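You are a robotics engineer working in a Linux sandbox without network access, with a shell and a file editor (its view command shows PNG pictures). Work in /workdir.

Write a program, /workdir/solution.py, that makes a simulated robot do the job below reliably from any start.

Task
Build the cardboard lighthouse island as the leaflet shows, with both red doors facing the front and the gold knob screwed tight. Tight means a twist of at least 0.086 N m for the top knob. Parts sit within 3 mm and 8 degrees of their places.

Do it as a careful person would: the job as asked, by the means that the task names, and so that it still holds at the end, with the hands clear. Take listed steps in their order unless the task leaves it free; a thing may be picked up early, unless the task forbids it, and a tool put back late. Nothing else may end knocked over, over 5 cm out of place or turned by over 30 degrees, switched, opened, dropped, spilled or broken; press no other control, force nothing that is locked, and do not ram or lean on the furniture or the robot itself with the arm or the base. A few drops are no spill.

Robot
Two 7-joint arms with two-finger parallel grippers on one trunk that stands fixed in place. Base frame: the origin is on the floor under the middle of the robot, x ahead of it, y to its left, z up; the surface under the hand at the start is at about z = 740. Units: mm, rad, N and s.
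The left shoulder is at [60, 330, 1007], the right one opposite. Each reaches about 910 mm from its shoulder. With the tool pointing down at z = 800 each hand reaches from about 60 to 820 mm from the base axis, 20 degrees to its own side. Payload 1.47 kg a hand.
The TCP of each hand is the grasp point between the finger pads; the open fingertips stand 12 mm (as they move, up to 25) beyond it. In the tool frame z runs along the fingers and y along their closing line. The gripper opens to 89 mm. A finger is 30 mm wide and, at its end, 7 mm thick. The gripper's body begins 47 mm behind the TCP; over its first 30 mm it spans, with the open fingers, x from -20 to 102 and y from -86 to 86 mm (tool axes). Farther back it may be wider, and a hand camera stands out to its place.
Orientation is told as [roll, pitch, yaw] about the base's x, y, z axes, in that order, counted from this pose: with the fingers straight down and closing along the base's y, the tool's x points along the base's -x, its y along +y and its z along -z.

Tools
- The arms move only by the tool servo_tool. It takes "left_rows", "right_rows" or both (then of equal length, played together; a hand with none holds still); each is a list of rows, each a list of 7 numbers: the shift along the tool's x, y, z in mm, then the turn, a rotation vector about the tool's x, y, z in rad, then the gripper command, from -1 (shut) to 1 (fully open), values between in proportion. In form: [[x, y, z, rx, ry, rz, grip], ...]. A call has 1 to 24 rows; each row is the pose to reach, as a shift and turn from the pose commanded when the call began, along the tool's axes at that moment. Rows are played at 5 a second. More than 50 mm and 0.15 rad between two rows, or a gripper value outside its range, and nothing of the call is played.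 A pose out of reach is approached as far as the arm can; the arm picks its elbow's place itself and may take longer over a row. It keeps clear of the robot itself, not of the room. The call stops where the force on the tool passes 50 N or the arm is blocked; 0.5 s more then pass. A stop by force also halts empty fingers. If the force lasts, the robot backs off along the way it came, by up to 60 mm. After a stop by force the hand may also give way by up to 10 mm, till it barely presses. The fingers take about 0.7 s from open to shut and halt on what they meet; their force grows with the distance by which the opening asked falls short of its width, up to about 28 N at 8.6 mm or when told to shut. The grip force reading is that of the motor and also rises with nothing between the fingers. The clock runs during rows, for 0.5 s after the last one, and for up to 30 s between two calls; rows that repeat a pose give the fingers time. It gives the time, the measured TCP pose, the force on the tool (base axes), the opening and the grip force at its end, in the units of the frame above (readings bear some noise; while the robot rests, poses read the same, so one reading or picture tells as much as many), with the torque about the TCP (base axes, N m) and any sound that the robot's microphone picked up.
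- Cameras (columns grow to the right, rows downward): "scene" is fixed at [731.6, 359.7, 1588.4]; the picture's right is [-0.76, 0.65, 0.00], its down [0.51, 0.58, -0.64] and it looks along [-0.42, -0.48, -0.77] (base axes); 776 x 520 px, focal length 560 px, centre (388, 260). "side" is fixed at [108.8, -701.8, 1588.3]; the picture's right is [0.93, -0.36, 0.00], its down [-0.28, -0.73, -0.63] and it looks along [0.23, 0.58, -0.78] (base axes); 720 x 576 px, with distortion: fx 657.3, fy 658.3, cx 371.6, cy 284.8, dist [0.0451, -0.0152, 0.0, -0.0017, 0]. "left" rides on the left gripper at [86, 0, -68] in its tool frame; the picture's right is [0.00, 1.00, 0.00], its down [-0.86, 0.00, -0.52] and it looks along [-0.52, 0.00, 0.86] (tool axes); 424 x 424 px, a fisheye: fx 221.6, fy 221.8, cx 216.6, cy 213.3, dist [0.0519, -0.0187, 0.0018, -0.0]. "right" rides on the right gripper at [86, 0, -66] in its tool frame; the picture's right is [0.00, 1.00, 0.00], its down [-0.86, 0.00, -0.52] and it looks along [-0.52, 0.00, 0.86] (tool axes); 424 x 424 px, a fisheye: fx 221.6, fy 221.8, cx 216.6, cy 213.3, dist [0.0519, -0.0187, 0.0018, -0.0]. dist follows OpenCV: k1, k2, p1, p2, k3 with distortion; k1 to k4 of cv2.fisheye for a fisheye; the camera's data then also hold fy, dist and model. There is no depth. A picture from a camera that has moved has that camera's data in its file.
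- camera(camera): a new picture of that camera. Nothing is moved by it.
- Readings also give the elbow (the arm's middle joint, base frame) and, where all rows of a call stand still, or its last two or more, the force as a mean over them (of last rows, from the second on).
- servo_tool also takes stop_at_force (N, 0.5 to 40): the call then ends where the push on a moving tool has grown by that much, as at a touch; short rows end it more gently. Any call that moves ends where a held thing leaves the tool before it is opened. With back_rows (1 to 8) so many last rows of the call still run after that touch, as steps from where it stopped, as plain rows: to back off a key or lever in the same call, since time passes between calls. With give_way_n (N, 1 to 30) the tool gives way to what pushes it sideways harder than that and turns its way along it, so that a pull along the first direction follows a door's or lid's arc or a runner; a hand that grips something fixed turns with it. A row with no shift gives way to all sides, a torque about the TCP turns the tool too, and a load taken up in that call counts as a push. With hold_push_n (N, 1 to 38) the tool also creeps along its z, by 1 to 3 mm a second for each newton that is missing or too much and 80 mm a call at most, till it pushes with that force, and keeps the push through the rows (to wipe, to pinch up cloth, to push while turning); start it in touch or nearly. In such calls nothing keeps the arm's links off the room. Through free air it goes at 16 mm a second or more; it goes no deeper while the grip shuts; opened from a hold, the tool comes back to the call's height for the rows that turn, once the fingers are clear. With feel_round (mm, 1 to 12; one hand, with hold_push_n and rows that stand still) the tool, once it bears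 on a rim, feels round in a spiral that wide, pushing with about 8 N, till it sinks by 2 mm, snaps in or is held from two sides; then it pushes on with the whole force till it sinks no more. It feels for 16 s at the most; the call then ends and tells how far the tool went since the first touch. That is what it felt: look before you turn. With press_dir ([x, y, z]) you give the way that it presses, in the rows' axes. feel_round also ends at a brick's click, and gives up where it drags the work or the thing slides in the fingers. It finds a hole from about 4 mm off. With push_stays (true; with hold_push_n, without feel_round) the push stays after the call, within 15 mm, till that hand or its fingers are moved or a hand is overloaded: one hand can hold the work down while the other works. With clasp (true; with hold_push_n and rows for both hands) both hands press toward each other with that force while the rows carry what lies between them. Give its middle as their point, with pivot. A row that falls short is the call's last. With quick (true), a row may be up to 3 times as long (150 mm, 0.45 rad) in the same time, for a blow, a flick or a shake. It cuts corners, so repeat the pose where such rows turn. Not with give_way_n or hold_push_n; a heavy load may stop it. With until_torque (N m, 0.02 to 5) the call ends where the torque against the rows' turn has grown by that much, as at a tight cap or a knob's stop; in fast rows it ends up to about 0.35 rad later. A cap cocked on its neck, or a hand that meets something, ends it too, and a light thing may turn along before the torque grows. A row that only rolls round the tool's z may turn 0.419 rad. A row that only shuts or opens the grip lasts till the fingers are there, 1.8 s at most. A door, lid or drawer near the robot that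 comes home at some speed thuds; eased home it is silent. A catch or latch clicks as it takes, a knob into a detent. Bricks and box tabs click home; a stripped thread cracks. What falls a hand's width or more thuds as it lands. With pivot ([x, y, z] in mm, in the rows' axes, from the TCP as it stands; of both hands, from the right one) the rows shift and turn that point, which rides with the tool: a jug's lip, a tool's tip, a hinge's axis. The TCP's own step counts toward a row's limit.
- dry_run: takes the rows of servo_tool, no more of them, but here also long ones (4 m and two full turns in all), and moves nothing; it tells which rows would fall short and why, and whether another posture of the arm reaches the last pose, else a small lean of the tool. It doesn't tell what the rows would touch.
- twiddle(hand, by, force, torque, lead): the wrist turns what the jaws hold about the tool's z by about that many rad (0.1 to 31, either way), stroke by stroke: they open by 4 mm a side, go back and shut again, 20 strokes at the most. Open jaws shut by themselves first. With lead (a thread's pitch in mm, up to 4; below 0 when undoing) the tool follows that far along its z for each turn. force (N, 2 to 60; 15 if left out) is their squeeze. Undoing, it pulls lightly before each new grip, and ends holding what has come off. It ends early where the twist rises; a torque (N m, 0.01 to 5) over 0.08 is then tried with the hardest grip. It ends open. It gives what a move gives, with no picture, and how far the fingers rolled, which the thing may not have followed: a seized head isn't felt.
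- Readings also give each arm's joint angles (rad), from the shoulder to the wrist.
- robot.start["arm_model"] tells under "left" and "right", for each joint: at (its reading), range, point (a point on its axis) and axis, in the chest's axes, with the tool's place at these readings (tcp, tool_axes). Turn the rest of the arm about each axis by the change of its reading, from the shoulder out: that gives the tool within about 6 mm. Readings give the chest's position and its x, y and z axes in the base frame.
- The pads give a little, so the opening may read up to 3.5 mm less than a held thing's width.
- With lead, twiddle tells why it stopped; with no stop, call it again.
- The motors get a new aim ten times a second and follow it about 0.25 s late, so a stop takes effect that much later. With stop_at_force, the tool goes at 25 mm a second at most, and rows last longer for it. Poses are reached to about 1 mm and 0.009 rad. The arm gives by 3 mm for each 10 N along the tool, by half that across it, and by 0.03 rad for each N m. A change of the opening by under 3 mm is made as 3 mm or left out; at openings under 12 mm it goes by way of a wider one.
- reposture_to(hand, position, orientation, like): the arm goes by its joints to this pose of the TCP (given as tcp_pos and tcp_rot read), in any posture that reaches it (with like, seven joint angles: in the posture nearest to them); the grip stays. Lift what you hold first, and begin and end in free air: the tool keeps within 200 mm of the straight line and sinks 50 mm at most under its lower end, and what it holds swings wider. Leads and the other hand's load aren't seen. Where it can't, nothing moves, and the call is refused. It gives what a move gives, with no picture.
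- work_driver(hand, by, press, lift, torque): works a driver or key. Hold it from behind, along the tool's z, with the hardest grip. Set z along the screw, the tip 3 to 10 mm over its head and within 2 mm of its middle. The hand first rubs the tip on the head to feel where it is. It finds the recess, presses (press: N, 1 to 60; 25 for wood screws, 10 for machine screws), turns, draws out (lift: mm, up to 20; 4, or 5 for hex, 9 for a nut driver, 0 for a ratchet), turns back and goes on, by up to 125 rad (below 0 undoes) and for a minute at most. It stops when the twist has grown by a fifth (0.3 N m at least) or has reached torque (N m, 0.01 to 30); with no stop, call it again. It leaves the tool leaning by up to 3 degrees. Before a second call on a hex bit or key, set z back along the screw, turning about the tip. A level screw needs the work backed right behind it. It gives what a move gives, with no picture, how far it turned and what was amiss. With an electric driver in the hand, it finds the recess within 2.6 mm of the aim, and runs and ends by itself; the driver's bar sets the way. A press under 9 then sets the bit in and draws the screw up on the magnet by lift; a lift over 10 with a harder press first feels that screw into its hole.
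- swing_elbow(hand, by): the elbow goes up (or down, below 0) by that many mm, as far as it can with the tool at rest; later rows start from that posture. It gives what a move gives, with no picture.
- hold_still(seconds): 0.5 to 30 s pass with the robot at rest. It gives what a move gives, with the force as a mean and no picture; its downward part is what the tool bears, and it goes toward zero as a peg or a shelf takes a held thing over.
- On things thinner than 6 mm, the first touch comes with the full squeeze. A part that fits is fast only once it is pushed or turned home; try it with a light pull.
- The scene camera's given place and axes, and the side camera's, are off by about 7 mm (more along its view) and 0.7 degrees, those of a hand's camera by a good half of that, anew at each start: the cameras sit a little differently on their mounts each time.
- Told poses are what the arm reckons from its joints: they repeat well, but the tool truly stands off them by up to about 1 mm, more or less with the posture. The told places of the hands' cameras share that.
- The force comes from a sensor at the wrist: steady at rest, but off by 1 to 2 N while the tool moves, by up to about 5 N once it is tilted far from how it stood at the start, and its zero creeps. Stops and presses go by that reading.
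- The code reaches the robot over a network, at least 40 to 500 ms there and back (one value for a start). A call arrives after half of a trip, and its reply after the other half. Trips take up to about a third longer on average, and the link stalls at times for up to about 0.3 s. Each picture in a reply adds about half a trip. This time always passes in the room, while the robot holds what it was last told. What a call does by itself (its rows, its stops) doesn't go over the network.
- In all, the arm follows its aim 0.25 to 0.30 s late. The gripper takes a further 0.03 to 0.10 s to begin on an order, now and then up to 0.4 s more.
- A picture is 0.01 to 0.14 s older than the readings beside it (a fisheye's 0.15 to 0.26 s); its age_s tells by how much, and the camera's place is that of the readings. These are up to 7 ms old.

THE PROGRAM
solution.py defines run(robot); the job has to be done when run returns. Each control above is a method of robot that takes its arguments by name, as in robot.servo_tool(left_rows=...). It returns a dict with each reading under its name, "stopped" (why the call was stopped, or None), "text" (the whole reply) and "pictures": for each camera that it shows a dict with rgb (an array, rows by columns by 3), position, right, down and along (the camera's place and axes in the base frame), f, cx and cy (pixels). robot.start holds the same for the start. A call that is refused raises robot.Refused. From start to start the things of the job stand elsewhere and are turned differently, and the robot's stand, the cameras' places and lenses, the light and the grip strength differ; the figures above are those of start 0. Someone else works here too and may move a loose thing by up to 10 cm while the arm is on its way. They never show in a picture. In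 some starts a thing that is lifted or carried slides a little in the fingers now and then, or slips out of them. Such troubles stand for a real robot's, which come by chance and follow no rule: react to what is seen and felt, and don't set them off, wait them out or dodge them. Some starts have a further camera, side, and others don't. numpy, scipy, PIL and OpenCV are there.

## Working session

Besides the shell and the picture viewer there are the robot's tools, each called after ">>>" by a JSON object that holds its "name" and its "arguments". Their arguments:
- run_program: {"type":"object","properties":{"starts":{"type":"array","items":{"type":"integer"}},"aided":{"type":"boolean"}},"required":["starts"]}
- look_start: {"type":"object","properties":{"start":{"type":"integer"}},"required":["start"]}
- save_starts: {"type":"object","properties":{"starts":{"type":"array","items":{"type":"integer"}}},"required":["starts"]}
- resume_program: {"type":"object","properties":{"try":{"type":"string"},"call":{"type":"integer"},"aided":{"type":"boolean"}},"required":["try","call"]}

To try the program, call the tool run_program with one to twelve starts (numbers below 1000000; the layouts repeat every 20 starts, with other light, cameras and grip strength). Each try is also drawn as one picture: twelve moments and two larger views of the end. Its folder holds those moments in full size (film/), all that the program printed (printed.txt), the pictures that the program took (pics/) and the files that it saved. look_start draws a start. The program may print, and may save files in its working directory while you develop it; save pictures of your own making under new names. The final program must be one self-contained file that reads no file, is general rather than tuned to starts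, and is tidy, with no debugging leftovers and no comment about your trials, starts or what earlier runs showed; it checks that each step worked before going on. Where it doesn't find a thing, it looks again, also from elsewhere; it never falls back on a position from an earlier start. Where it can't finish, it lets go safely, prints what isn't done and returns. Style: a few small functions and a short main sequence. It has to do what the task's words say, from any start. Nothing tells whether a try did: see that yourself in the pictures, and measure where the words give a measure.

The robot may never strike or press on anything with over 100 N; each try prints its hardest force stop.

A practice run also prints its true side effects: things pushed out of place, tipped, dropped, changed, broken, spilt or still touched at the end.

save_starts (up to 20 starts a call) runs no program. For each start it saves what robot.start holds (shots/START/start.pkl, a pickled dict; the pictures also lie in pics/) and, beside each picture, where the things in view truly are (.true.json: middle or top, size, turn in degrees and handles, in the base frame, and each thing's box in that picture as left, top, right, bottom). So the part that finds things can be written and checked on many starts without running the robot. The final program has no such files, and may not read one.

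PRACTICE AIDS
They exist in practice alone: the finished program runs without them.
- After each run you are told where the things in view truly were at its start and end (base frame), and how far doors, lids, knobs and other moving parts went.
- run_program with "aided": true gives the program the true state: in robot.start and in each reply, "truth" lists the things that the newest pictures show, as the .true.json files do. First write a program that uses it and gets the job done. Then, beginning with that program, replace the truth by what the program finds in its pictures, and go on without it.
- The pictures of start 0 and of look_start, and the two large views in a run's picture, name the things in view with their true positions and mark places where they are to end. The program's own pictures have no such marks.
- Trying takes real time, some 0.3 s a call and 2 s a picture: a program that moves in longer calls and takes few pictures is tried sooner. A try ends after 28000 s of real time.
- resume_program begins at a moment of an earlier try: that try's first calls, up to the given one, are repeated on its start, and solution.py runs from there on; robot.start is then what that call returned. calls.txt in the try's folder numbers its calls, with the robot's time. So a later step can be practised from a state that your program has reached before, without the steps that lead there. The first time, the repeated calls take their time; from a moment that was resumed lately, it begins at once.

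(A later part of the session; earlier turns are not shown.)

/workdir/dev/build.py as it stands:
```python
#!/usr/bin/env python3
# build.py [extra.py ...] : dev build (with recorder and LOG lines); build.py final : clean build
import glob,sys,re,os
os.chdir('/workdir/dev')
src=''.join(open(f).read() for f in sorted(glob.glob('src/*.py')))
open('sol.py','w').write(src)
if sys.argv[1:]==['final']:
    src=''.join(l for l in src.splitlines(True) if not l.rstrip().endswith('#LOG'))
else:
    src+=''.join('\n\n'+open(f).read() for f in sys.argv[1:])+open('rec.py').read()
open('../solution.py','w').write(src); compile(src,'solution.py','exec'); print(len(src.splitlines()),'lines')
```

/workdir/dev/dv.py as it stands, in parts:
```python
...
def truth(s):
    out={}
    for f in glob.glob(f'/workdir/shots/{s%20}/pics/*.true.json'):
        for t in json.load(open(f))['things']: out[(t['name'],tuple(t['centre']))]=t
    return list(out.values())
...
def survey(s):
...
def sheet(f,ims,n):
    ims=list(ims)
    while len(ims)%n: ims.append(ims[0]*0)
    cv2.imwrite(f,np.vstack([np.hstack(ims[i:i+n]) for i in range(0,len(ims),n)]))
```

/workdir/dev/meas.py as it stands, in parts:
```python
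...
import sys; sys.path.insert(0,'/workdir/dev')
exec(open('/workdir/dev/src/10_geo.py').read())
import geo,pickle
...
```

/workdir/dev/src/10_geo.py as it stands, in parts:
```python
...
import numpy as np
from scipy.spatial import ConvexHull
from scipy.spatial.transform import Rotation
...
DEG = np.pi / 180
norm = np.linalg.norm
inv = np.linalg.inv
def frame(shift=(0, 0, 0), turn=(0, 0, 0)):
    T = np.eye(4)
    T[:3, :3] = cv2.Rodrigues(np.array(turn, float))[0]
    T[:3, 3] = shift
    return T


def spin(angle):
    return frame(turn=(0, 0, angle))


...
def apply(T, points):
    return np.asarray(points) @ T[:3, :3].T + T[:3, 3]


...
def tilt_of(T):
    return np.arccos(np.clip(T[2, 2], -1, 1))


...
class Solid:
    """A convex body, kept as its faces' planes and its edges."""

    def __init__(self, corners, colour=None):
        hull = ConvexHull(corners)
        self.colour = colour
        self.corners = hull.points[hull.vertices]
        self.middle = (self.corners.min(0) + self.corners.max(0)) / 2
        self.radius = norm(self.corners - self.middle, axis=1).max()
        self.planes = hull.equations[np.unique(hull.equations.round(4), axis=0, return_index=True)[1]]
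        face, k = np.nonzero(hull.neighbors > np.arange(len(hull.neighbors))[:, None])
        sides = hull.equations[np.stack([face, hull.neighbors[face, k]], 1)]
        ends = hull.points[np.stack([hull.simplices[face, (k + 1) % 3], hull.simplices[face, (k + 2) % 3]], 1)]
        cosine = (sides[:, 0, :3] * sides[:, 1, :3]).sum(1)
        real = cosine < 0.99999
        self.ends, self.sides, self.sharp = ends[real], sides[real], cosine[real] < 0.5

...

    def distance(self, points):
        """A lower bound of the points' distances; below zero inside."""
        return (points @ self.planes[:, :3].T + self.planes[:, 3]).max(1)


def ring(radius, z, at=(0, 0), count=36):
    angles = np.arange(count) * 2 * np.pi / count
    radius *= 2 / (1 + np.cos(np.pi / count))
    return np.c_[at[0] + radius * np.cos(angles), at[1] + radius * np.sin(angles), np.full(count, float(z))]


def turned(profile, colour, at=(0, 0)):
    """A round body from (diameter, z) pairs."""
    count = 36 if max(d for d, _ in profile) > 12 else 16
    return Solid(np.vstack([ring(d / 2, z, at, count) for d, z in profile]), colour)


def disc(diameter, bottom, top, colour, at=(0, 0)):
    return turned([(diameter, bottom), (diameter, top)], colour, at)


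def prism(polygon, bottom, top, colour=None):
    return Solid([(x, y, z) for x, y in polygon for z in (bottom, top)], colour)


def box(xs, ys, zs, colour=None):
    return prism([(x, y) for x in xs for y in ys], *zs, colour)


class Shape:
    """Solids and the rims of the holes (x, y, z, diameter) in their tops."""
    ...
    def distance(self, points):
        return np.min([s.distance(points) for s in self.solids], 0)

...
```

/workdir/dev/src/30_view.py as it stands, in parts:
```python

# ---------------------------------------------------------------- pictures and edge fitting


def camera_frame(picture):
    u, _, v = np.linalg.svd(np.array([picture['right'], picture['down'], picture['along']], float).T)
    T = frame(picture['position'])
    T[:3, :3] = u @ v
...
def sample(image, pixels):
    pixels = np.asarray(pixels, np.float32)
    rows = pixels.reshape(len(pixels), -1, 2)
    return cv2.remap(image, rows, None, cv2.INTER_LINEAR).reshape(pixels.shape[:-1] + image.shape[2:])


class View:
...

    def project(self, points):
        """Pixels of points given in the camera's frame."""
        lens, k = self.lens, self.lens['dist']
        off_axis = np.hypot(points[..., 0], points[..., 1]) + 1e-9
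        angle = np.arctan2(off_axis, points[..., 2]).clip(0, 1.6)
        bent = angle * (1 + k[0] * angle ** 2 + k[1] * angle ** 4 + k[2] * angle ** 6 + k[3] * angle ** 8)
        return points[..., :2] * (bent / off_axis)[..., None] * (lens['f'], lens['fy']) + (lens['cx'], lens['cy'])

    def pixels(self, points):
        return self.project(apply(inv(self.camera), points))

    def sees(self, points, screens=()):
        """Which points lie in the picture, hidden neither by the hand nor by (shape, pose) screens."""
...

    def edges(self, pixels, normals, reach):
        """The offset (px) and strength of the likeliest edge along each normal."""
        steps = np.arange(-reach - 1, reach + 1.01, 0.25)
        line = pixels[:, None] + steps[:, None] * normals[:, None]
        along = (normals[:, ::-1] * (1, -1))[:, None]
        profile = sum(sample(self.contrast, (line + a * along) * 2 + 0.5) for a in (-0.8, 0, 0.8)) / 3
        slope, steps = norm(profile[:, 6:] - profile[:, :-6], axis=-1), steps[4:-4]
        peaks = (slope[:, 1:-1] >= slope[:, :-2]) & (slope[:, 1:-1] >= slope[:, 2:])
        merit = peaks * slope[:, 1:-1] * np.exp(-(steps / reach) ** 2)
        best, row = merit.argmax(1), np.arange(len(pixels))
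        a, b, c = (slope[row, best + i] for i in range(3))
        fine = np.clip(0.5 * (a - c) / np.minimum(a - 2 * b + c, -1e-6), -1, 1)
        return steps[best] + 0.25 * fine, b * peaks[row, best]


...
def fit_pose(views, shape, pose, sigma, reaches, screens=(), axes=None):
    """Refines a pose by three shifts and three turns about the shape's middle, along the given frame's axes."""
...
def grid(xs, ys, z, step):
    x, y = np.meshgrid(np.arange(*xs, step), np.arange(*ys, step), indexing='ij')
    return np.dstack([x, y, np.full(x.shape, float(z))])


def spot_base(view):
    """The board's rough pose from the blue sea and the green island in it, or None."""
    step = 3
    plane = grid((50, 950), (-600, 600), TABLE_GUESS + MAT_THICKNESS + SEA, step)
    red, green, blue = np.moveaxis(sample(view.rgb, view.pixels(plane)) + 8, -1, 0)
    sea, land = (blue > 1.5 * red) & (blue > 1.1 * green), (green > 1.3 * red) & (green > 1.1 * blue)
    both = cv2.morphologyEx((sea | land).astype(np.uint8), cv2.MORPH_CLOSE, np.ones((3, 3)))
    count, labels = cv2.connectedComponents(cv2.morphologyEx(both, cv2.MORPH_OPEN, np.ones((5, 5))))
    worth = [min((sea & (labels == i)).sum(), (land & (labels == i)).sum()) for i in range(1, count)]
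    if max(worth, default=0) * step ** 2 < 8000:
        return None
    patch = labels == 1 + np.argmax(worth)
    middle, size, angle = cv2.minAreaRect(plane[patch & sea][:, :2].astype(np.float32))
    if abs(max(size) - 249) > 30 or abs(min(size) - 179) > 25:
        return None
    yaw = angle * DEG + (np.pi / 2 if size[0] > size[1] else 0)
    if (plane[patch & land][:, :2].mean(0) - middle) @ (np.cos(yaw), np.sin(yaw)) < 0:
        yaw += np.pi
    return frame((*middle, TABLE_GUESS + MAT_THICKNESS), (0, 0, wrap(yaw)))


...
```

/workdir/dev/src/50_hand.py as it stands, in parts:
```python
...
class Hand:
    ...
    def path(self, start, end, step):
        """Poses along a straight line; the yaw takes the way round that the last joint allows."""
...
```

```bash
cd /workdir/dev; python3 - <<'E'
s=open('src/10_geo.py').read()
s=s.replace("def __init__(self, corners, colour=None):","def __init__(self, corners):").replace("        self.colour = colour\n","")
s=s.replace("def turned(profile, colour, at=(0, 0)):","def turned(profile, at=(0, 0)):").replace("for d, z in profile]), colour)","for d, z in profile]))")
s=s.replace("def disc(diameter, bottom, top, colour, at=(0, 0)):","def disc(diameter, bottom, top, at=(0, 0)):").replace("(diameter, top)], colour, at)","(diameter, top)], at)")
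s=s.replace("def prism(polygon, bottom, top, colour=None):","def prism(polygon, bottom, top):").replace("for z in (bottom, top)], colour)","for z in (bottom, top)])")
s=s.replace("def box(xs, ys, zs, colour=None):","def box(xs, ys, zs):").replace("*zs, colour)","*zs)")
s=s.replace('''    def distance(self, points):
        """A lower bound of the points' distances; below zero inside."""
        return (points @ self.planes[:, :3].T + self.planes[:, 3]).max(1)
''','''    def top(self, pose, points):
        """The height of the posed body's upper surface over the points' x and y; -inf beside it."""
        planes = self.planes @ inv(pose)
        rise = np.where(abs(planes[:, 2]) < 1e-6, 1e-6, planes[:, 2])
        heights = -(points[..., :2] @ planes[:, :2].T + planes[:, 3]) / rise
        top = heights[..., rise > 0].min(-1)
        return np.where(top >= heights[..., rise < 0].max(-1), top, -np.inf)
''')
s=s.replace('''    def distance(self, points):
        return np.min([s.distance(points) for s in self.solids], 0)

''','')
open('src/10_geo.py','w').write(s)
E
cat > src/20_kit.py <<'E'


# ---------------------------------------------------------------- the kit
# A part's frame lies in the middle of its underside, z up, a door facing -x.
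# The board's frame lies on the mat under the middle of the sea, x away from the front.

ROUND = 24


class Part(Shape):
    """A loose part. It looks the same after each of so many turns about z; grips are (bottom, top, yaw, width)."""

    def __init__(self, colour, solids, holes, grips, turns=ROUND, door=None):
        super().__init__(solids, holes)
        self.colour, self.grips, self.turns, self.door = colour, grips, turns, door
        self.height = self.corners[:, 2].max()


def peg(diameter, bottom, top, at):
    tip = [(diameter * np.cos(a), top + diameter / 2 * (np.sin(a) - 1)) for a in (0, 0.6, 1.2)]
    return turned([(diameter, bottom)] + tip, at)


def tiers(steps, bottom=0):
    """Discs on top of each other from (diameter, top) pairs."""
    bottoms = [bottom] + [top for _, top in steps]
    return [disc(diameter, z, top) for (diameter, top), z in zip(steps, bottoms)]


def bored(colour, steps, bore=10.6):
    return Part(colour, tiers(steps), [(0, 0, steps[-1][1], bore)], [(0, steps[0][1], 0, steps[0][0])])


SEA, ISLAND, ROD_TOP, STUD_TOP, PEG_TOP = 20, 32, 194.5, 207, 84
ROD, BUOY_PEG, MOORING, PLOT, SAIL_HOLE = (30, 62), (-66, 95), (-58, -78), (52, -36), (110, -302)
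COTTAGE_PEGS, BOAT_PEGS = [(52, -21), (52, -51)], [(-58, -62), (-58, -94)]
TREE_HOLES = [(-26, 18), (-6, -36)]
SHORE = [(84, 70), (58, 108), (10, 112), (-22, 92), (-44, 50), (-50, 12), (-36, -30), (-12, -66), (28, -92),
         (66, -88), (84, -60)]
MAT_GUESS, TABLE = 749, -9

MAT = Shape([box((-205, 355), (-360, 360), (TABLE, 0))])
BASE = Shape([box((-89.6, 89.6), (-124.5, 124.5), (3.3, SEA)), prism(SHORE, SEA, ISLAND),
              turned([(10, ISLAND), (10, 192), (6.5, ROD_TOP)], ROD), peg(6, ROD_TOP, STUD_TOP, ROD),
              peg(5.8, SEA, 47.5, BUOY_PEG)]
             + [peg(6, ISLAND, PEG_TOP, at) for at in COTTAGE_PEGS] + [peg(4.6, SEA, 32, at) for at in BOAT_PEGS],
             [(*at, ISLAND, 6.3) for at in TREE_HOLES])
HOLDER = Shape([box((90, 130), (-335, -175), (0, 22))])
LEAFLET = Shape([Solid([(x, y, z) for y in (-210, 210) for x, z in ((152, 0), (305, 265), (325, 0))])])

HULL = [(x * i, y * j) for x, y in ((0, 30), (9, 22), (13, 10)) for i in (1, -1) for j in (1, -1)]
FLAG = [(x, y, z) for x in (-0.5, 0.5) for y, z in ((-2, 22.7), (-31.5, 22.7), (-8, 66.8), (-2, 66.8))]
PARTS = {
    'tower foot': Part('pale', [disc(58, 0, 20)], [(0, 0, 20, 10.6)],
                       [(0, 20, yaw, 58) for yaw in range(0, 360, 15)], door=(29, 6, 12)),
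    'large white drum': bored('pale', [(53, 16)]),
    'large red drum': bored('red', [(49, 16)]),
    'middle white drum': bored('pale', [(45, 16)]),
    'middle red drum': bored('red', [(41, 16)]),
    'small white drum': bored('pale', [(37, 16)]),
    'small red drum': bored('red', [(33, 16)]),
    'gallery disc': bored('black', [(52, 12)]),
    'lantern drum': bored('yellow', [(30, 20)]),
    'tower roof': bored('red', [(42, 8), (32, 12), (22, 16)]),
    'gold knob': Part('yellow', [disc(15.8, 0, 11.5), turned([(21, 11.5), (24.5, 13.7), (24.5, 22.8), (21.6, 25.5),
                                                              (12, 27.4)])], [], [(13, 23, 0, 24.5)]),
    'buoy': bored('yellow', [(24, 12), (16, 20)], 6.6),
    'boat': Part('orange', [prism(HULL, 0, 16)], [(0, y, 16, 5.8) for y in (-16, 0, 16)], [(0, 16, 90, 26)], 2),
    'cottage': Part('pale', [box((-17, 17), (-24, 24), (0, 24))], [(0, y, 24, 6.6) for y in (-15, 15)],
                    [(0, 24, 0, 48), (0, 24, 90, 34), (0, 24, 180, 48), (0, 24, 270, 34)], 2, door=(17, 5, 14)),
    'sail': Part('pale', [disc(6, 0, 72), Solid(FLAG)], [], [(50, 72, 90, 6), (50, 72, 270, 6)], 1),
    'cottage roof': Part('orange', [box((-x, x), (-27, 27), zs) for x, zs in ((21, (0, 8)), (15, (8, 12)), (9, (12, 16)))],
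                         [(0, y, 16, 6.6) for y in (-15, 15)], [(0, 16, 0, 54), (0, 8, 90, 42)], 2),
    'fir tree': Part('green', [disc(5.8, 0, 20)] + tiers([(32, 32), (25, 40), (18, 48), (10, 56)], 20), [],
                     [(20, 32, 0, 32)]),
    'chimney pot': bored('black', [(15, 16)], 6.6),
}

# ---------------------------------------------------------------- the hand (tool frame)

OPEN = 88.9


def fingertip(opening):
    """How far the fingertips stand beyond the TCP."""
    return np.interp(opening, [0, 22, 45, 67, OPEN], [24.4, 25.2, 23.8, 19.6, 12])


@functools.lru_cache(None)
def fingers(opening):
    gap, tip = opening / 2, fingertip(opening)
    knuckle = 54 + 0.42 * opening, -34 - 0.3 * opening
    link = [(gap, tip - 42), (gap + 14, tip - 40), knuckle, (knuckle[0], knuckle[1] - 14), (30, -70), (gap / 2, -47)]
    return [solid for s in (1, -1) for solid in (
        box((-15, 15), (s * gap, s * (gap + 7.8)), (tip - 12, tip)),
        box((-15, 15), (s * gap, s * (gap + 13.5)), (tip - 43, tip - 10)),
        Solid([(x, s * y, z) for x in (-14, 14) for y, z in link]))]


PALM = Solid([(x, y, z) for y in (-54, 54) for x, z in ((-24, -47), (32, -47), (38, -160), (-38, -160))])
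BEHIND_PALM = [box((-57, -30), (-19, 19), (-123, -80)), disc(100, -200, -150), disc(130, -290, -200),
               Solid([(x, y, z) for y in (-17, 17) for x, z in ((70, -76), (99, -64), (112, -88), (35, -132), (32, -112))])]
E
sed -i 's/TABLE_GUESS + MAT_THICKNESS/MAT_GUESS/g' src/30_view.py
python3 - <<'E'
s=open('/workdir/dev/src/30_view.py').read()
s=s.replace('''    def project(self, points):''','''    @functools.cached_property
    def colours(self):
        """A mask for each colour of the parts, judged against the tan of the mat and the table."""
        red, green, blue = np.moveaxis(np.log(cv2.GaussianBlur(self.rgb, (0, 0), 0.7) + 4), -1, 0)
        tone, tan = np.dstack([red - green, green - blue, (red + green + blue) / 3]), np.array([0.16, 0.16, 5])
        for spread in (0.13, 0.08):
            tan = np.median(tone[(norm(tone[..., :2] - tan[:2], axis=-1) < spread) & (tone[..., 2] > 3.8)], 0)
        tone = tone - tan
        nearest = np.argmin([norm(tone[..., :2] - hue, axis=-1) for hue in HUES.values()], 0)
        masks = {name: nearest == i for i, name in enumerate(HUES)}
        masks['black'] = masks['pale'] & (tone[..., 2] < -0.3)
        masks['pale'] &= tone[..., 2] > -0.55
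        return {name: mask.astype(np.float32) for name, mask in masks.items()}

    def project(self, points):''')
s=s.replace('''pictures and edge fitting

''','''pictures and edge fitting

HUES = {'tan': (0, 0.03), 'pale': (-0.18, -0.22), 'red': (0.75, -0.12), 'orange': (0.37, 0.49), 'yellow': (0, 0.7),
        'green': (-0.62, 0.24), 'blue': (-0.7, -0.55)}

''',1)
s=s.replace('''    def edges(self, pixels, normals, reach):''','''    def silhouette(self, shape, pose):
        mask = np.zeros(self.rgb.shape[:2], np.uint8)
        for solid in shape.solids:
            hull = cv2.convexHull(np.int32(self.pixels(apply(pose, solid.corners)) * 16))
            cv2.fillConvexPoly(mask, hull, 1, shift=4)
        return mask

    def edges(self, pixels, normals, reach):''')
open('/workdir/dev/src/30_view.py','w').write(s)
E
python3 build.py >/dev/null; cat > /tmp/a.py <<'E'
import sys; sys.path.insert(0,'/workdir/dev')
from dv import *
C={'tan':(130,160,190),'pale':(255,255,255),'red':(0,0,255),'orange':(0,140,255),'yellow':(0,255,255),'green':(0,160,0),'blue':(255,0,0),'black':(0,0,0)}
ims=[]
for s,i in ((10,5),(10,13),(1,12),(11,14)):
    b,vs=survey(s); v=vs[i]; im=np.zeros((424,424,3),np.uint8)
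    for n,m in v.colours.items(): im[m>0]=C[n]
    if (v.colours['pale']*v.colours['black']).any(): im[(v.colours['pale']*v.colours['black'])>0]=128
    ims.append(np.vstack([v.rgb.astype(np.uint8)[:,:,::-1],im]))
sheet('/workdir/v/a.png',ims,4)
E
python3 /tmp/a.py
```

```text
(no output)
```

View /workdir/v/a.png

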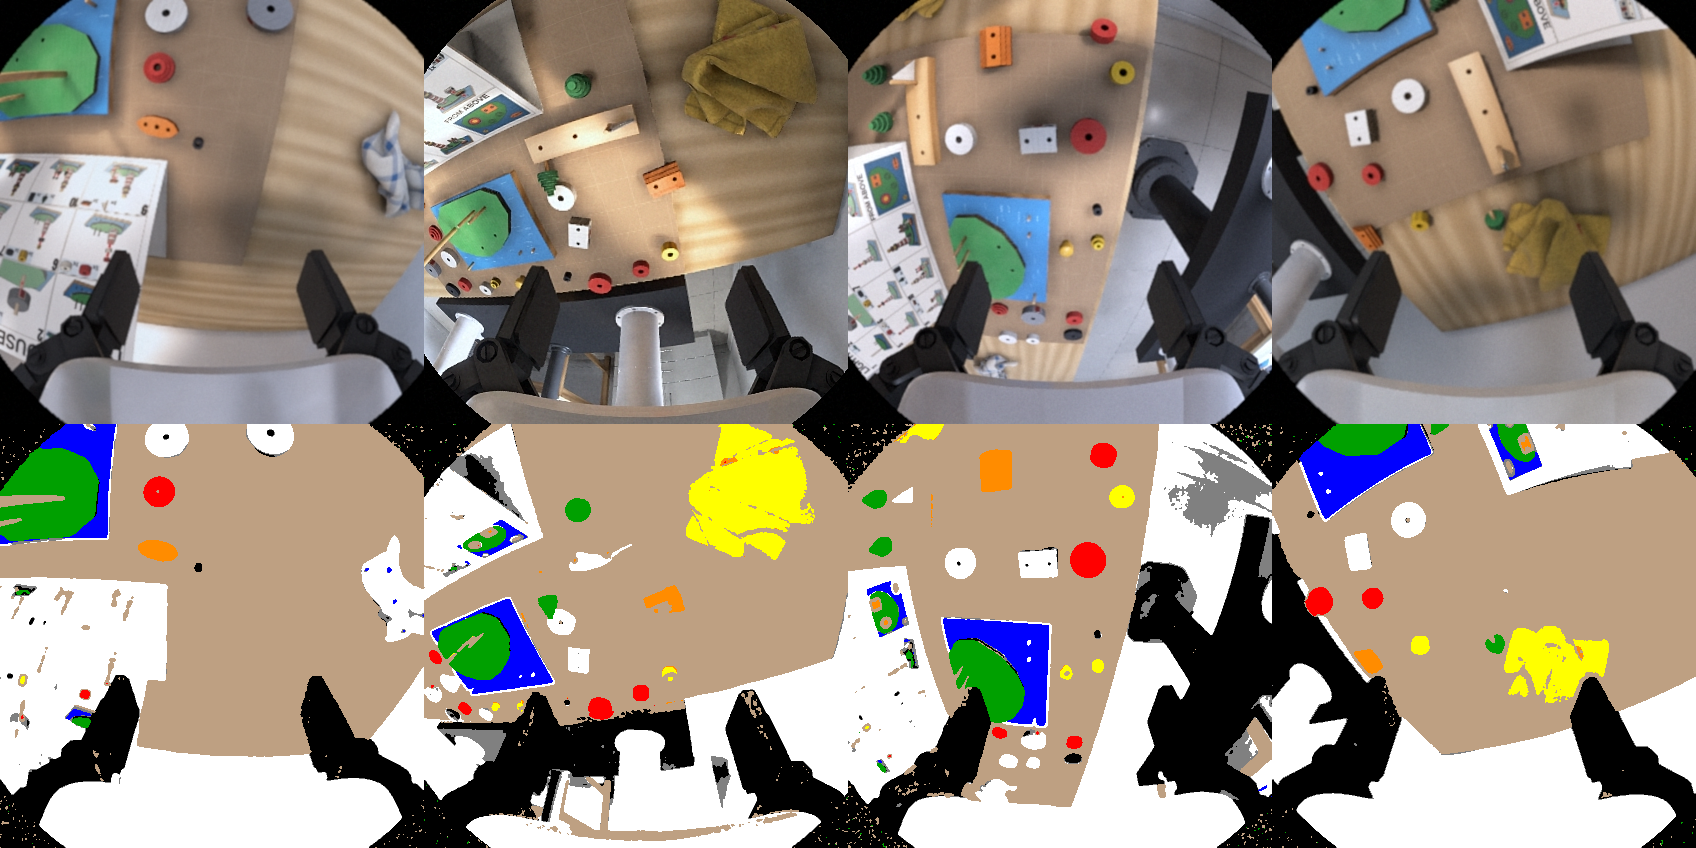

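```bash
cd /workdir/dev; python3 - <<'E'
s=open('/workdir/dev/src/30_view.py').read()
s=s.replace('''        red, green, blue = np.moveaxis(np.log(cv2.GaussianBlur(self.rgb, (0, 0), 0.7) + 4), -1, 0)
''','''        smooth = cv2.GaussianBlur(self.rgb, (0, 0), 0.7)
        red, green, blue = np.moveaxis(np.log(smooth + 4) + 0.45 * (smooth / 255) ** 6, -1, 0)
''')
open('/workdir/dev/src/30_view.py','w').write(s)
s=open('/workdir/dev/src/10_geo.py').read()
s=s.replace("from scipy.spatial import ConvexHull","from scipy import ndimage\nfrom scipy.spatial import ConvexHull")
open('/workdir/dev/src/10_geo.py','w').write(s)
E
cat > src/40_find.py <<'E'


# ---------------------------------------------------------------- finding parts

GOOD_MATCH = 0.33


class Thing:
    def __init__(self, name, pose, match=1.0):
        self.name, self.part, self.pose, self.match = name, PARTS[name], pose, match

    @property
    def middle(self):
        return apply(self.pose, self.part.middle)


def best_views(views, points, screens, count=4):
    """The nearest views that show most of the points."""
    distances = [norm(view.camera[:3, 3] - points.mean(0)) for view in views]
    clear = [i for i in np.argsort(distances) if views[i].sees(points, screens).mean() > 0.7]
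    return [views[i] for i in clear[:count] if distances[i] < 1.6 * distances[clear[0]]]


def colour_match(view, part, pose):
    """The share of a part's silhouette that has its colour, less that of a band round it."""
    inside, mask = view.silhouette(part, pose), view.colours[part.colour]
    band = cv2.dilate(inside, np.ones((7, 7))) > cv2.dilate(inside, np.ones((3, 3)))
    return mask[inside > 0].mean() - mask[band].mean() if inside.any() and band.any() else 0


def refit(thing, views, screens, sigma, reaches):
    pose, support = fit_pose(views, thing.part, thing.pose, sigma, reaches, screens)
    colour = np.mean([colour_match(view, thing.part, pose) for view in views])
    return Thing(thing.name, pose, support * np.sqrt(max(colour, 0)))


def spots(views, screens, plane):
    """Colour and middle of each patch on a level grid that most views agree on."""
    points, step = plane.reshape(-1, 3), norm(plane[0, 0] - plane[0, 1])
    weights = np.array([view.sees(points, screens) / norm(points - view.camera[:3, 3], axis=1) ** 4 for view in views])
    weights = (weights / (weights.sum(0) + 1e-13)).reshape(len(views), *plane.shape[:2])
    pixels = [view.pixels(plane) for view in views]
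    for colour in {part.colour for part in PARTS.values()}:
        share = sum(w * sample(view.colours[colour], at) for view, w, at in zip(views, weights, pixels))
        depth = ndimage.distance_transform_edt(np.pad(ndimage.binary_fill_holes(share > 0.45), 1))[1:-1, 1:-1] * step
        depth = ndimage.gaussian_filter(depth, 1)
        for peak in np.argwhere((depth == ndimage.maximum_filter(depth, 30 // step)) & (depth > 3) & (depth < 36)):
            core = (norm(plane - plane[tuple(peak)], axis=-1) < 25) & (depth > 0.7 * depth[tuple(peak)])
            yield colour, plane[core].mean(0)


def resting_poses(part, spot, floor):
    """The ways in which a part may stand or lie at a spot."""
    tilts = [0, 65, 114] if part.colour == 'green' else [0, 90]
    for tilt in tilts:
        count = 12 if tilt or part.turns == 1 else 6 if part.turns == 2 else 1
        for yaw in np.arange(count) * (2 * np.pi if tilt else np.pi) / count:
            pose = spin(yaw) @ frame(turn=(0, tilt * DEG, 0))
            pose[:3, 3] = *(spot - apply(pose, part.middle))[:2], floor - apply(pose, part.corners)[:, 2].min()
            yield pose


def identify(views, screens, spot, floor, names):
    """The part among the names that fits a spot best, or None."""
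    views = best_views(views, ring(15, spot[2], spot, 8), screens)
    if not views or not names:
        return None
    guesses = [Thing(name, pose, np.mean([colour_match(view, PARTS[name], pose) for view in views[:3]]))
               for name in names for pose in resting_poses(PARTS[name], spot, floor)]
    guesses.sort(key=lambda thing: -thing.match)
    upright = [next(t for t in guesses if t.name == name and tilt_of(t.pose) < 0.1) for name in names]
    tried = [thing for thing in dict.fromkeys(upright + guesses[:3]) if thing.match > max(0.2, 0.5 * guesses[0].match)]
    fits = [refit(thing, views, screens, [5, 5, 4, 0.1, 0.1, 0.3], (5, 4, 3, 2, 1.5)) for thing in tried]
    return max(fits, key=lambda thing: thing.match, default=None)
E
python3 build.py >/dev/null; cat > /tmp/a.py <<'E'
import sys; sys.path.insert(0,'/workdir/dev')
from dv import *
for s in map(int,sys.argv[1:]):
    board,views=survey(s); T=truth(s); t0=time.time()
    screens=[(BASE,board),(LEAFLET,board)]
    sp=[]
    for h,cs in ((12,None),(36,'green')):
        sp+=[(c,p) for c,p in spots(views,screens,apply(board,grid((-225,270),(-480,460),h,3))) if cs in (None,c)]
    t1=time.time(); print('==',s,len(sp),'spots',round(t1-t0,1)); res=[]
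    for c,p in sp:
        q=apply(inv(board),p); floor=749 if abs(q[1])<360 and q[0]>-205 else 740
        th=identify(views,screens,p,floor,[n for n in PARTS if PARTS[n].colour==c and n!='sail'])
        if th: res.append(th)
    res.sort(key=lambda t:-t.match)
    for th in res:
        t=min(T,key=lambda t:norm(t['centre']-th.middle)); e=th.middle-t['centre']
        if th.match<0.15: continue
        if norm(e)<3 and t['name']==th.name and abs(tilt_of(th.pose)/DEG-t['tilt'])<4 and th.match>0.55: t['ok']=1; continue
        print(f'  {th.name:18} {th.match:.2f}',apply(inv(board),th.middle).round(),'tilt',round(tilt_of(th.pose)/DEG),*((t['name'],e,t['tilt']) if norm(e)<30 else ()))
        if norm(e)<10 and t['name']==th.name: t['ok']=1
    print('  missed',[t['name'] for t in T if 'ok' not in t],round(time.time()-t1,1))
E
python3 /tmp/a.py 0 10 11 1
```

```text
== 0 105 spots 2.8
  boat               0.59 [105. 223.   8.] tilt 4
  buoy               0.53 [-146.   91.   11.] tilt 2
  middle red drum    0.52 [ 25. 190.   2.] tilt 3 tower roof [-0.12  0.59 -5.6 ] 0
  chimney pot        0.52 [-178. -112.    9.] tilt 1 chimney pot [0.25 0.22 0.39] 0
  small white drum   0.47 [-65. 330.   8.] tilt 10 small white drum [-1.85  2.26  0.75] 0
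  chimney pot        0.43 [ 82. 293.   7.] tilt 2 chimney pot [ 0.    0.37 -0.02] 0
  fir tree           0.43 [ 112. -194.   29.] tilt 7 fir tree [ 1.91  1.72 -4.96] 0
  large white drum   0.40 [-218. -412.   19.] tilt 105
  large white drum   0.39 [-218. -412.   20.] tilt 105
  large white drum   0.39 [-217. -411.   20.] tilt 105
  large white drum   0.39 [-218. -404.   19.] tilt 105
  tower foot         0.39 [-219. -417.   21.] tilt 105
  tower foot         0.38 [-219. -415.   22.] tilt 105
  large white drum   0.38 [-218. -416.   17.] tilt 105
  large white drum   0.38 [-218. -450.   19.] tilt 105
  large white drum   0.38 [-218. -438.   19.] tilt 105
  large white drum   0.37 [-218. -429.   19.] tilt 105
  tower foot         0.37 [-220. -418.   20.] tilt 105
  large white drum   0.37 [-218. -453.   18.] tilt 105
  large white drum   0.37 [-218. -447.   19.] tilt 105
  middle white drum  0.37 [-219. -427.   15.] tilt 105
  middle white drum  0.37 [-219. -452.   15.] tilt 105
  tower foot         0.36 [-219. -432.   21.] tilt 105
  large white drum   0.36 [-218. -455.   18.] tilt 105
  large white drum   0.36 [-218. -444.   19.] tilt 105
  large white drum   0.36 [-218. -436.   19.] tilt 105
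  tower foot         0.36 [-219. -456.   21.] tilt 105
  large white drum   0.36 [-218. -441.   19.] tilt 105
  gold knob          0.34 [-121.  -23.   14.] tilt 5
  middle white drum  0.31 [-219. -402.   13.] tilt 105
  middle white drum  0.31 [-219. -402.   13.] tilt 75
  tower foot         0.26 [-219. -386.   22.] tilt 105
  lantern drum       0.25 [ 207. -475.    7.] tilt 105
  large white drum   0.23 [-218. -357.   18.] tilt 75
  tower foot         0.21 [-219. -388.   21.] tilt 106
  gallery disc       0.21 [-214.  279.   31.] tilt 103
  large white drum   0.21 [-219. -388.   17.] tilt 74
  large white drum   0.20 [-218. -386.   17.] tilt 106
  small white drum   0.16 [-215. -251.   10.] tilt 90
  missed ['tower roof'] 10.3
== 10 140 spots 2.6
  boat               0.74 [106. 195.   8.] tilt 1
  gold knob          0.66 [-146.   90.    2.] tilt 5
  middle red drum    0.61 [ 26. 190.   1.] tilt 3 tower roof [-0.52  0.07 -7.13] 0
  gallery disc       0.61 [-166.  316.    5.] tilt 15 gallery disc [-1.57  0.55 -1.17] 0
  gold knob          0.51 [-146.    0.   12.] tilt 7
  fir tree           0.45 [ 172. -276.   28.] tilt 14 fir tree [ 0.37  0.43 -0.11] 0
  chimney pot        0.37 [125. 253.   7.] tilt 3 chimney pot [-0.86  0.16 -1.99] 0
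  large white drum   0.37 [-218. -458.   16.] tilt 105
  large white drum   0.32 [-218. -439.   18.] tilt 105
  fir tree           0.32 [  57. -182.   15.] tilt 120 fir tree [-5.68  3.26 -2.64] 64
  large white drum   0.32 [-218. -439.   18.] tilt 105
  tower foot         0.32 [-219. -432.   21.] tilt 75
  large white drum   0.32 [-218. -443.   17.] tilt 105
  tower foot         0.31 [-219. -432.   21.] tilt 75
  tower foot         0.31 [-219. -432.   21.] tilt 75
  large white drum   0.31 [-218. -443.   17.] tilt 105
  tower foot         0.30 [-219. -428.   21.] tilt 105
  tower foot         0.30 [-219. -432.   21.] tilt 105
  middle white drum  0.30 [-220. -449.   12.] tilt 75
  tower foot         0.29 [-219. -427.   21.] tilt 105
  tower foot         0.29 [-219. -426.   21.] tilt 106
  small white drum   0.29 [-220. -453.   10.] tilt 105
  small white drum   0.29 [-220. -454.   10.] tilt 105
  small white drum   0.28 [-220. -453.   10.] tilt 75
  tower foot         0.27 [-220. -386.   19.] tilt 105
  tower foot         0.27 [-219. -386.   22.] tilt 75
  tower foot         0.27 [-219. -386.   21.] tilt 75
  large white drum   0.25 [-218. -386.   17.] tilt 75
  large white drum   0.25 [-218. -370.   18.] tilt 75
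  tower foot         0.24 [-220. -370.   17.] tilt 75
  large white drum   0.24 [-218. -412.   18.] tilt 106
  large white drum   0.24 [-219. -382.    9.] tilt 110
  tower foot         0.24 [-219. -413.   20.] tilt 106
  middle white drum  0.24 [-219. -408.   14.] tilt 105
  large white drum   0.24 [-218. -368.   18.] tilt 75
  tower foot         0.24 [-219. -408.   21.] tilt 106
  large white drum   0.23 [-217. -383.   15.] tilt 110
  middle white drum  0.22 [-218. -358.   12.] tilt 110
  large white drum   0.21 [-217. -374.   15.] tilt 110
  middle white drum  0.21 [-218. -361.   11.] tilt 110
  large white drum   0.21 [-216. -361.   17.] tilt 110
  chimney pot        0.20 [-223. -306.   -2.] tilt 107
  large white drum   0.18 [-219. -399.   15.] tilt 74
  large white drum   0.17 [-219. -401.   16.] tilt 74
  large white drum   0.17 [-218. -407.   17.] tilt 75
  small white drum   0.16 [-213. -250.   13.] tilt 86
  small white drum   0.16 [-213. -250.   13.] tilt 86
  gallery disc       0.15 [-216.  250.   20.] tilt 103
  gallery disc       0.15 [-216.  252.   19.] tilt 77
  missed ['tower roof'] 13.5
== 11 118 spots 2.7
  small white drum   0.68 [-42. 322.   9.] tilt 5 small white drum [-0.13  0.87  1.95] 0
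  small red drum     0.67 [ -87. -266.    7.] tilt 6 small red drum [-0.65 -0.1  -2.25] 0
  boat               0.64 [143. 273.   9.] tilt 3
  gallery disc       0.62 [-137.  302.    4.] tilt 12 gallery disc [-0.67  0.51 -1.25] 0
  gold knob          0.61 [-160.   87.    3.] tilt 2
  middle white drum  0.60 [  25. -189.    7.] tilt 9 middle white drum [ 0.97  1.78 -1.56] 0
  middle red drum    0.56 [ 85. 181.   3.] tilt 5 tower roof [-1.24  1.   -4.73] 0
  cottage            0.53 [ -61. -195.   12.] tilt 5 cottage [-0.56  0.54 -0.6 ] 0
  fir tree           0.51 [  64. -418.    8.] tilt 114 fir tree [ 1.56 -1.11 -0.96] 113
  chimney pot        0.48 [-115.  -97.   10.] tilt 2 chimney pot [-0.13  0.18  1.53] 0
  chimney pot        0.47 [128.  96.   8.] tilt 4 chimney pot [-0.3   0.61  0.52] 0
  fir tree           0.42 [119. -79.  19.] tilt 111 fir tree [0.11 1.42 2.44] 114
  lantern drum       0.35 [ -57. -372.   10.] tilt 100 lantern drum [0.06 1.46 2.04] 21
  cottage roof       0.31 [-176. -369.    0.] tilt 27 cottage roof [-0.05 -1.32 -7.15] 14
  small white drum   0.24 [-221. -339.    4.] tilt 115
  small white drum   0.23 [-219. -332.    9.] tilt 114
  tower foot         0.23 [-215.  317.   18.] tilt 111
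  small white drum   0.22 [-219. -333.    7.] tilt 114
  fir tree           0.22 [  63. -412.    8.] tilt 70 fir tree [ 0.43  5.32 -0.25] 113
  middle white drum  0.22 [-217.  364.    8.] tilt 112
  small white drum   0.22 [-219. -335.    8.] tilt 114
  small white drum   0.22 [-221. -339.    5.] tilt 65
  small white drum   0.22 [-219. -345.    8.] tilt 114
  small white drum   0.22 [-218. -320.    9.] tilt 114
  tower foot         0.21 [-216.  334.   17.] tilt 112
  small white drum   0.21 [-217. -457.    8.] tilt 117
  tower foot         0.21 [-215.  333.   18.] tilt 111
  tower foot         0.21 [-215.  324.   19.] tilt 111
  small white drum   0.21 [-218. -324.   10.] tilt 114
  tower foot         0.21 [-215.  331.   18.] tilt 111
  fir tree           0.21 [112. -78.  20.] tilt 114 fir tree [-6.92  1.73  3.11] 114
  tower foot         0.20 [-214.  322.   21.] tilt 111
  tower foot         0.19 [-220. -115.   20.] tilt 77
  small white drum   0.19 [-219. -293.    7.] tilt 114
  large white drum   0.19 [-214.  361.   16.] tilt 111
  small white drum   0.18 [-220. -292.    7.] tilt 114
  tower foot         0.18 [-221. -115.   19.] tilt 77
  small white drum   0.18 [-219. -298.    8.] tilt 114
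  large white drum   0.18 [-214.  367.   15.] tilt 111
  small white drum   0.18 [-219. -307.    8.] tilt 114
  large white drum   0.18 [-214.  421.   14.] tilt 112
  small white drum   0.18 [-219. -287.    8.] tilt 114
  small white drum   0.18 [-219. -308.    8.] tilt 114
  small white drum   0.18 [-219. -318.    7.] tilt 115
  large white drum   0.17 [-218.  317.   17.] tilt 78
  small white drum   0.17 [-219. -306.    9.] tilt 114
  tower foot         0.17 [-214.  353.   20.] tilt 111
  small white drum   0.17 [-219. -320.    8.] tilt 114
  small white drum   0.17 [-219. -311.    8.] tilt 114
  small white drum   0.17 [-219. -300.    8.] tilt 114
  tower foot         0.17 [-214.  356.   21.] tilt 111
  large white drum   0.17 [-217.  315.   17.] tilt 78
  tower foot         0.16 [-215.  339.   20.] tilt 111
  cottage            0.16 [-221.   61.    8.] tilt 10
  tower foot         0.16 [-216.  -85.   28.] tilt 75
  tower foot         0.15 [-211.  441.   20.] tilt 115
  large white drum   0.15 [-218.  150.   24.] tilt 84
  missed ['tower roof'] 16.4
== 1 105 spots 2.8
  boat               0.70 [ 91. 210.   7.] tilt 3
  small white drum   0.66 [-53. 327.   5.] tilt 5 small white drum [ 0.93  1.21 -1.61] 0
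  small white drum   0.66 [-53. 327.   5.] tilt 5 small white drum [ 0.93  1.21 -1.61] 0
  gold knob          0.59 [-176.  -44.    1.] tilt 5
  middle red drum    0.55 [ 27. 189.  -1.] tilt 8 tower roof [ 1.61 -0.63 -7.41] 0
  cottage            0.55 [ -69. -214.   13.] tilt 6 cottage [0.13 1.53 0.76] 0
  gallery disc       0.54 [-165.  291.    0.] tilt 15 gallery disc [ 0.07  0.55 -5.14] 0
  fir tree           0.50 [ 179. -249.   28.] tilt 1 fir tree [0.91 0.88 0.72] 0
  fir tree           0.50 [ 185. -326.   28.] tilt 2 fir tree [1.42 0.23 0.1 ] 0
  chimney pot        0.46 [145. 259.   6.] tilt 2 chimney pot [ 1.35  0.43 -0.1 ] 0
  chimney pot        0.45 [-164. -108.    9.] tilt 4 chimney pot [ 0.81 -0.41  0.49] 0
  gold knob          0.42 [-121.  -30.   15.] tilt 2
  small red drum     0.41 [-144. -369.    2.] tilt 16 small red drum [-1.03 -1.02 -3.57] 24
  fir tree           0.39 [ 179. -250.   31.] tilt 6 fir tree [ 0.47 -0.06  3.48] 0
  fir tree           0.38 [ 185. -326.   28.] tilt 11 fir tree [ 1.42 -0.11  0.94] 0
  middle white drum  0.22 [-216. -452.   13.] tilt 119
  large white drum   0.21 [-214. -461.   16.] tilt 119
  middle white drum  0.21 [-215. -457.   14.] tilt 118
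  large white drum   0.19 [-213.  406.   11.] tilt 115
  large white drum   0.18 [-216.  184.   15.] tilt 105
  large white drum   0.18 [-213.  403.   12.] tilt 114
  tower foot         0.18 [-217.  187.   18.] tilt 75
  small white drum   0.17 [-219.   75.    7.] tilt 75
  large white drum   0.17 [-212.  434.   14.] tilt 114
  tower foot         0.15 [-217.  -79.   20.] tilt 109
  missed ['tower roof'] 10.7
```

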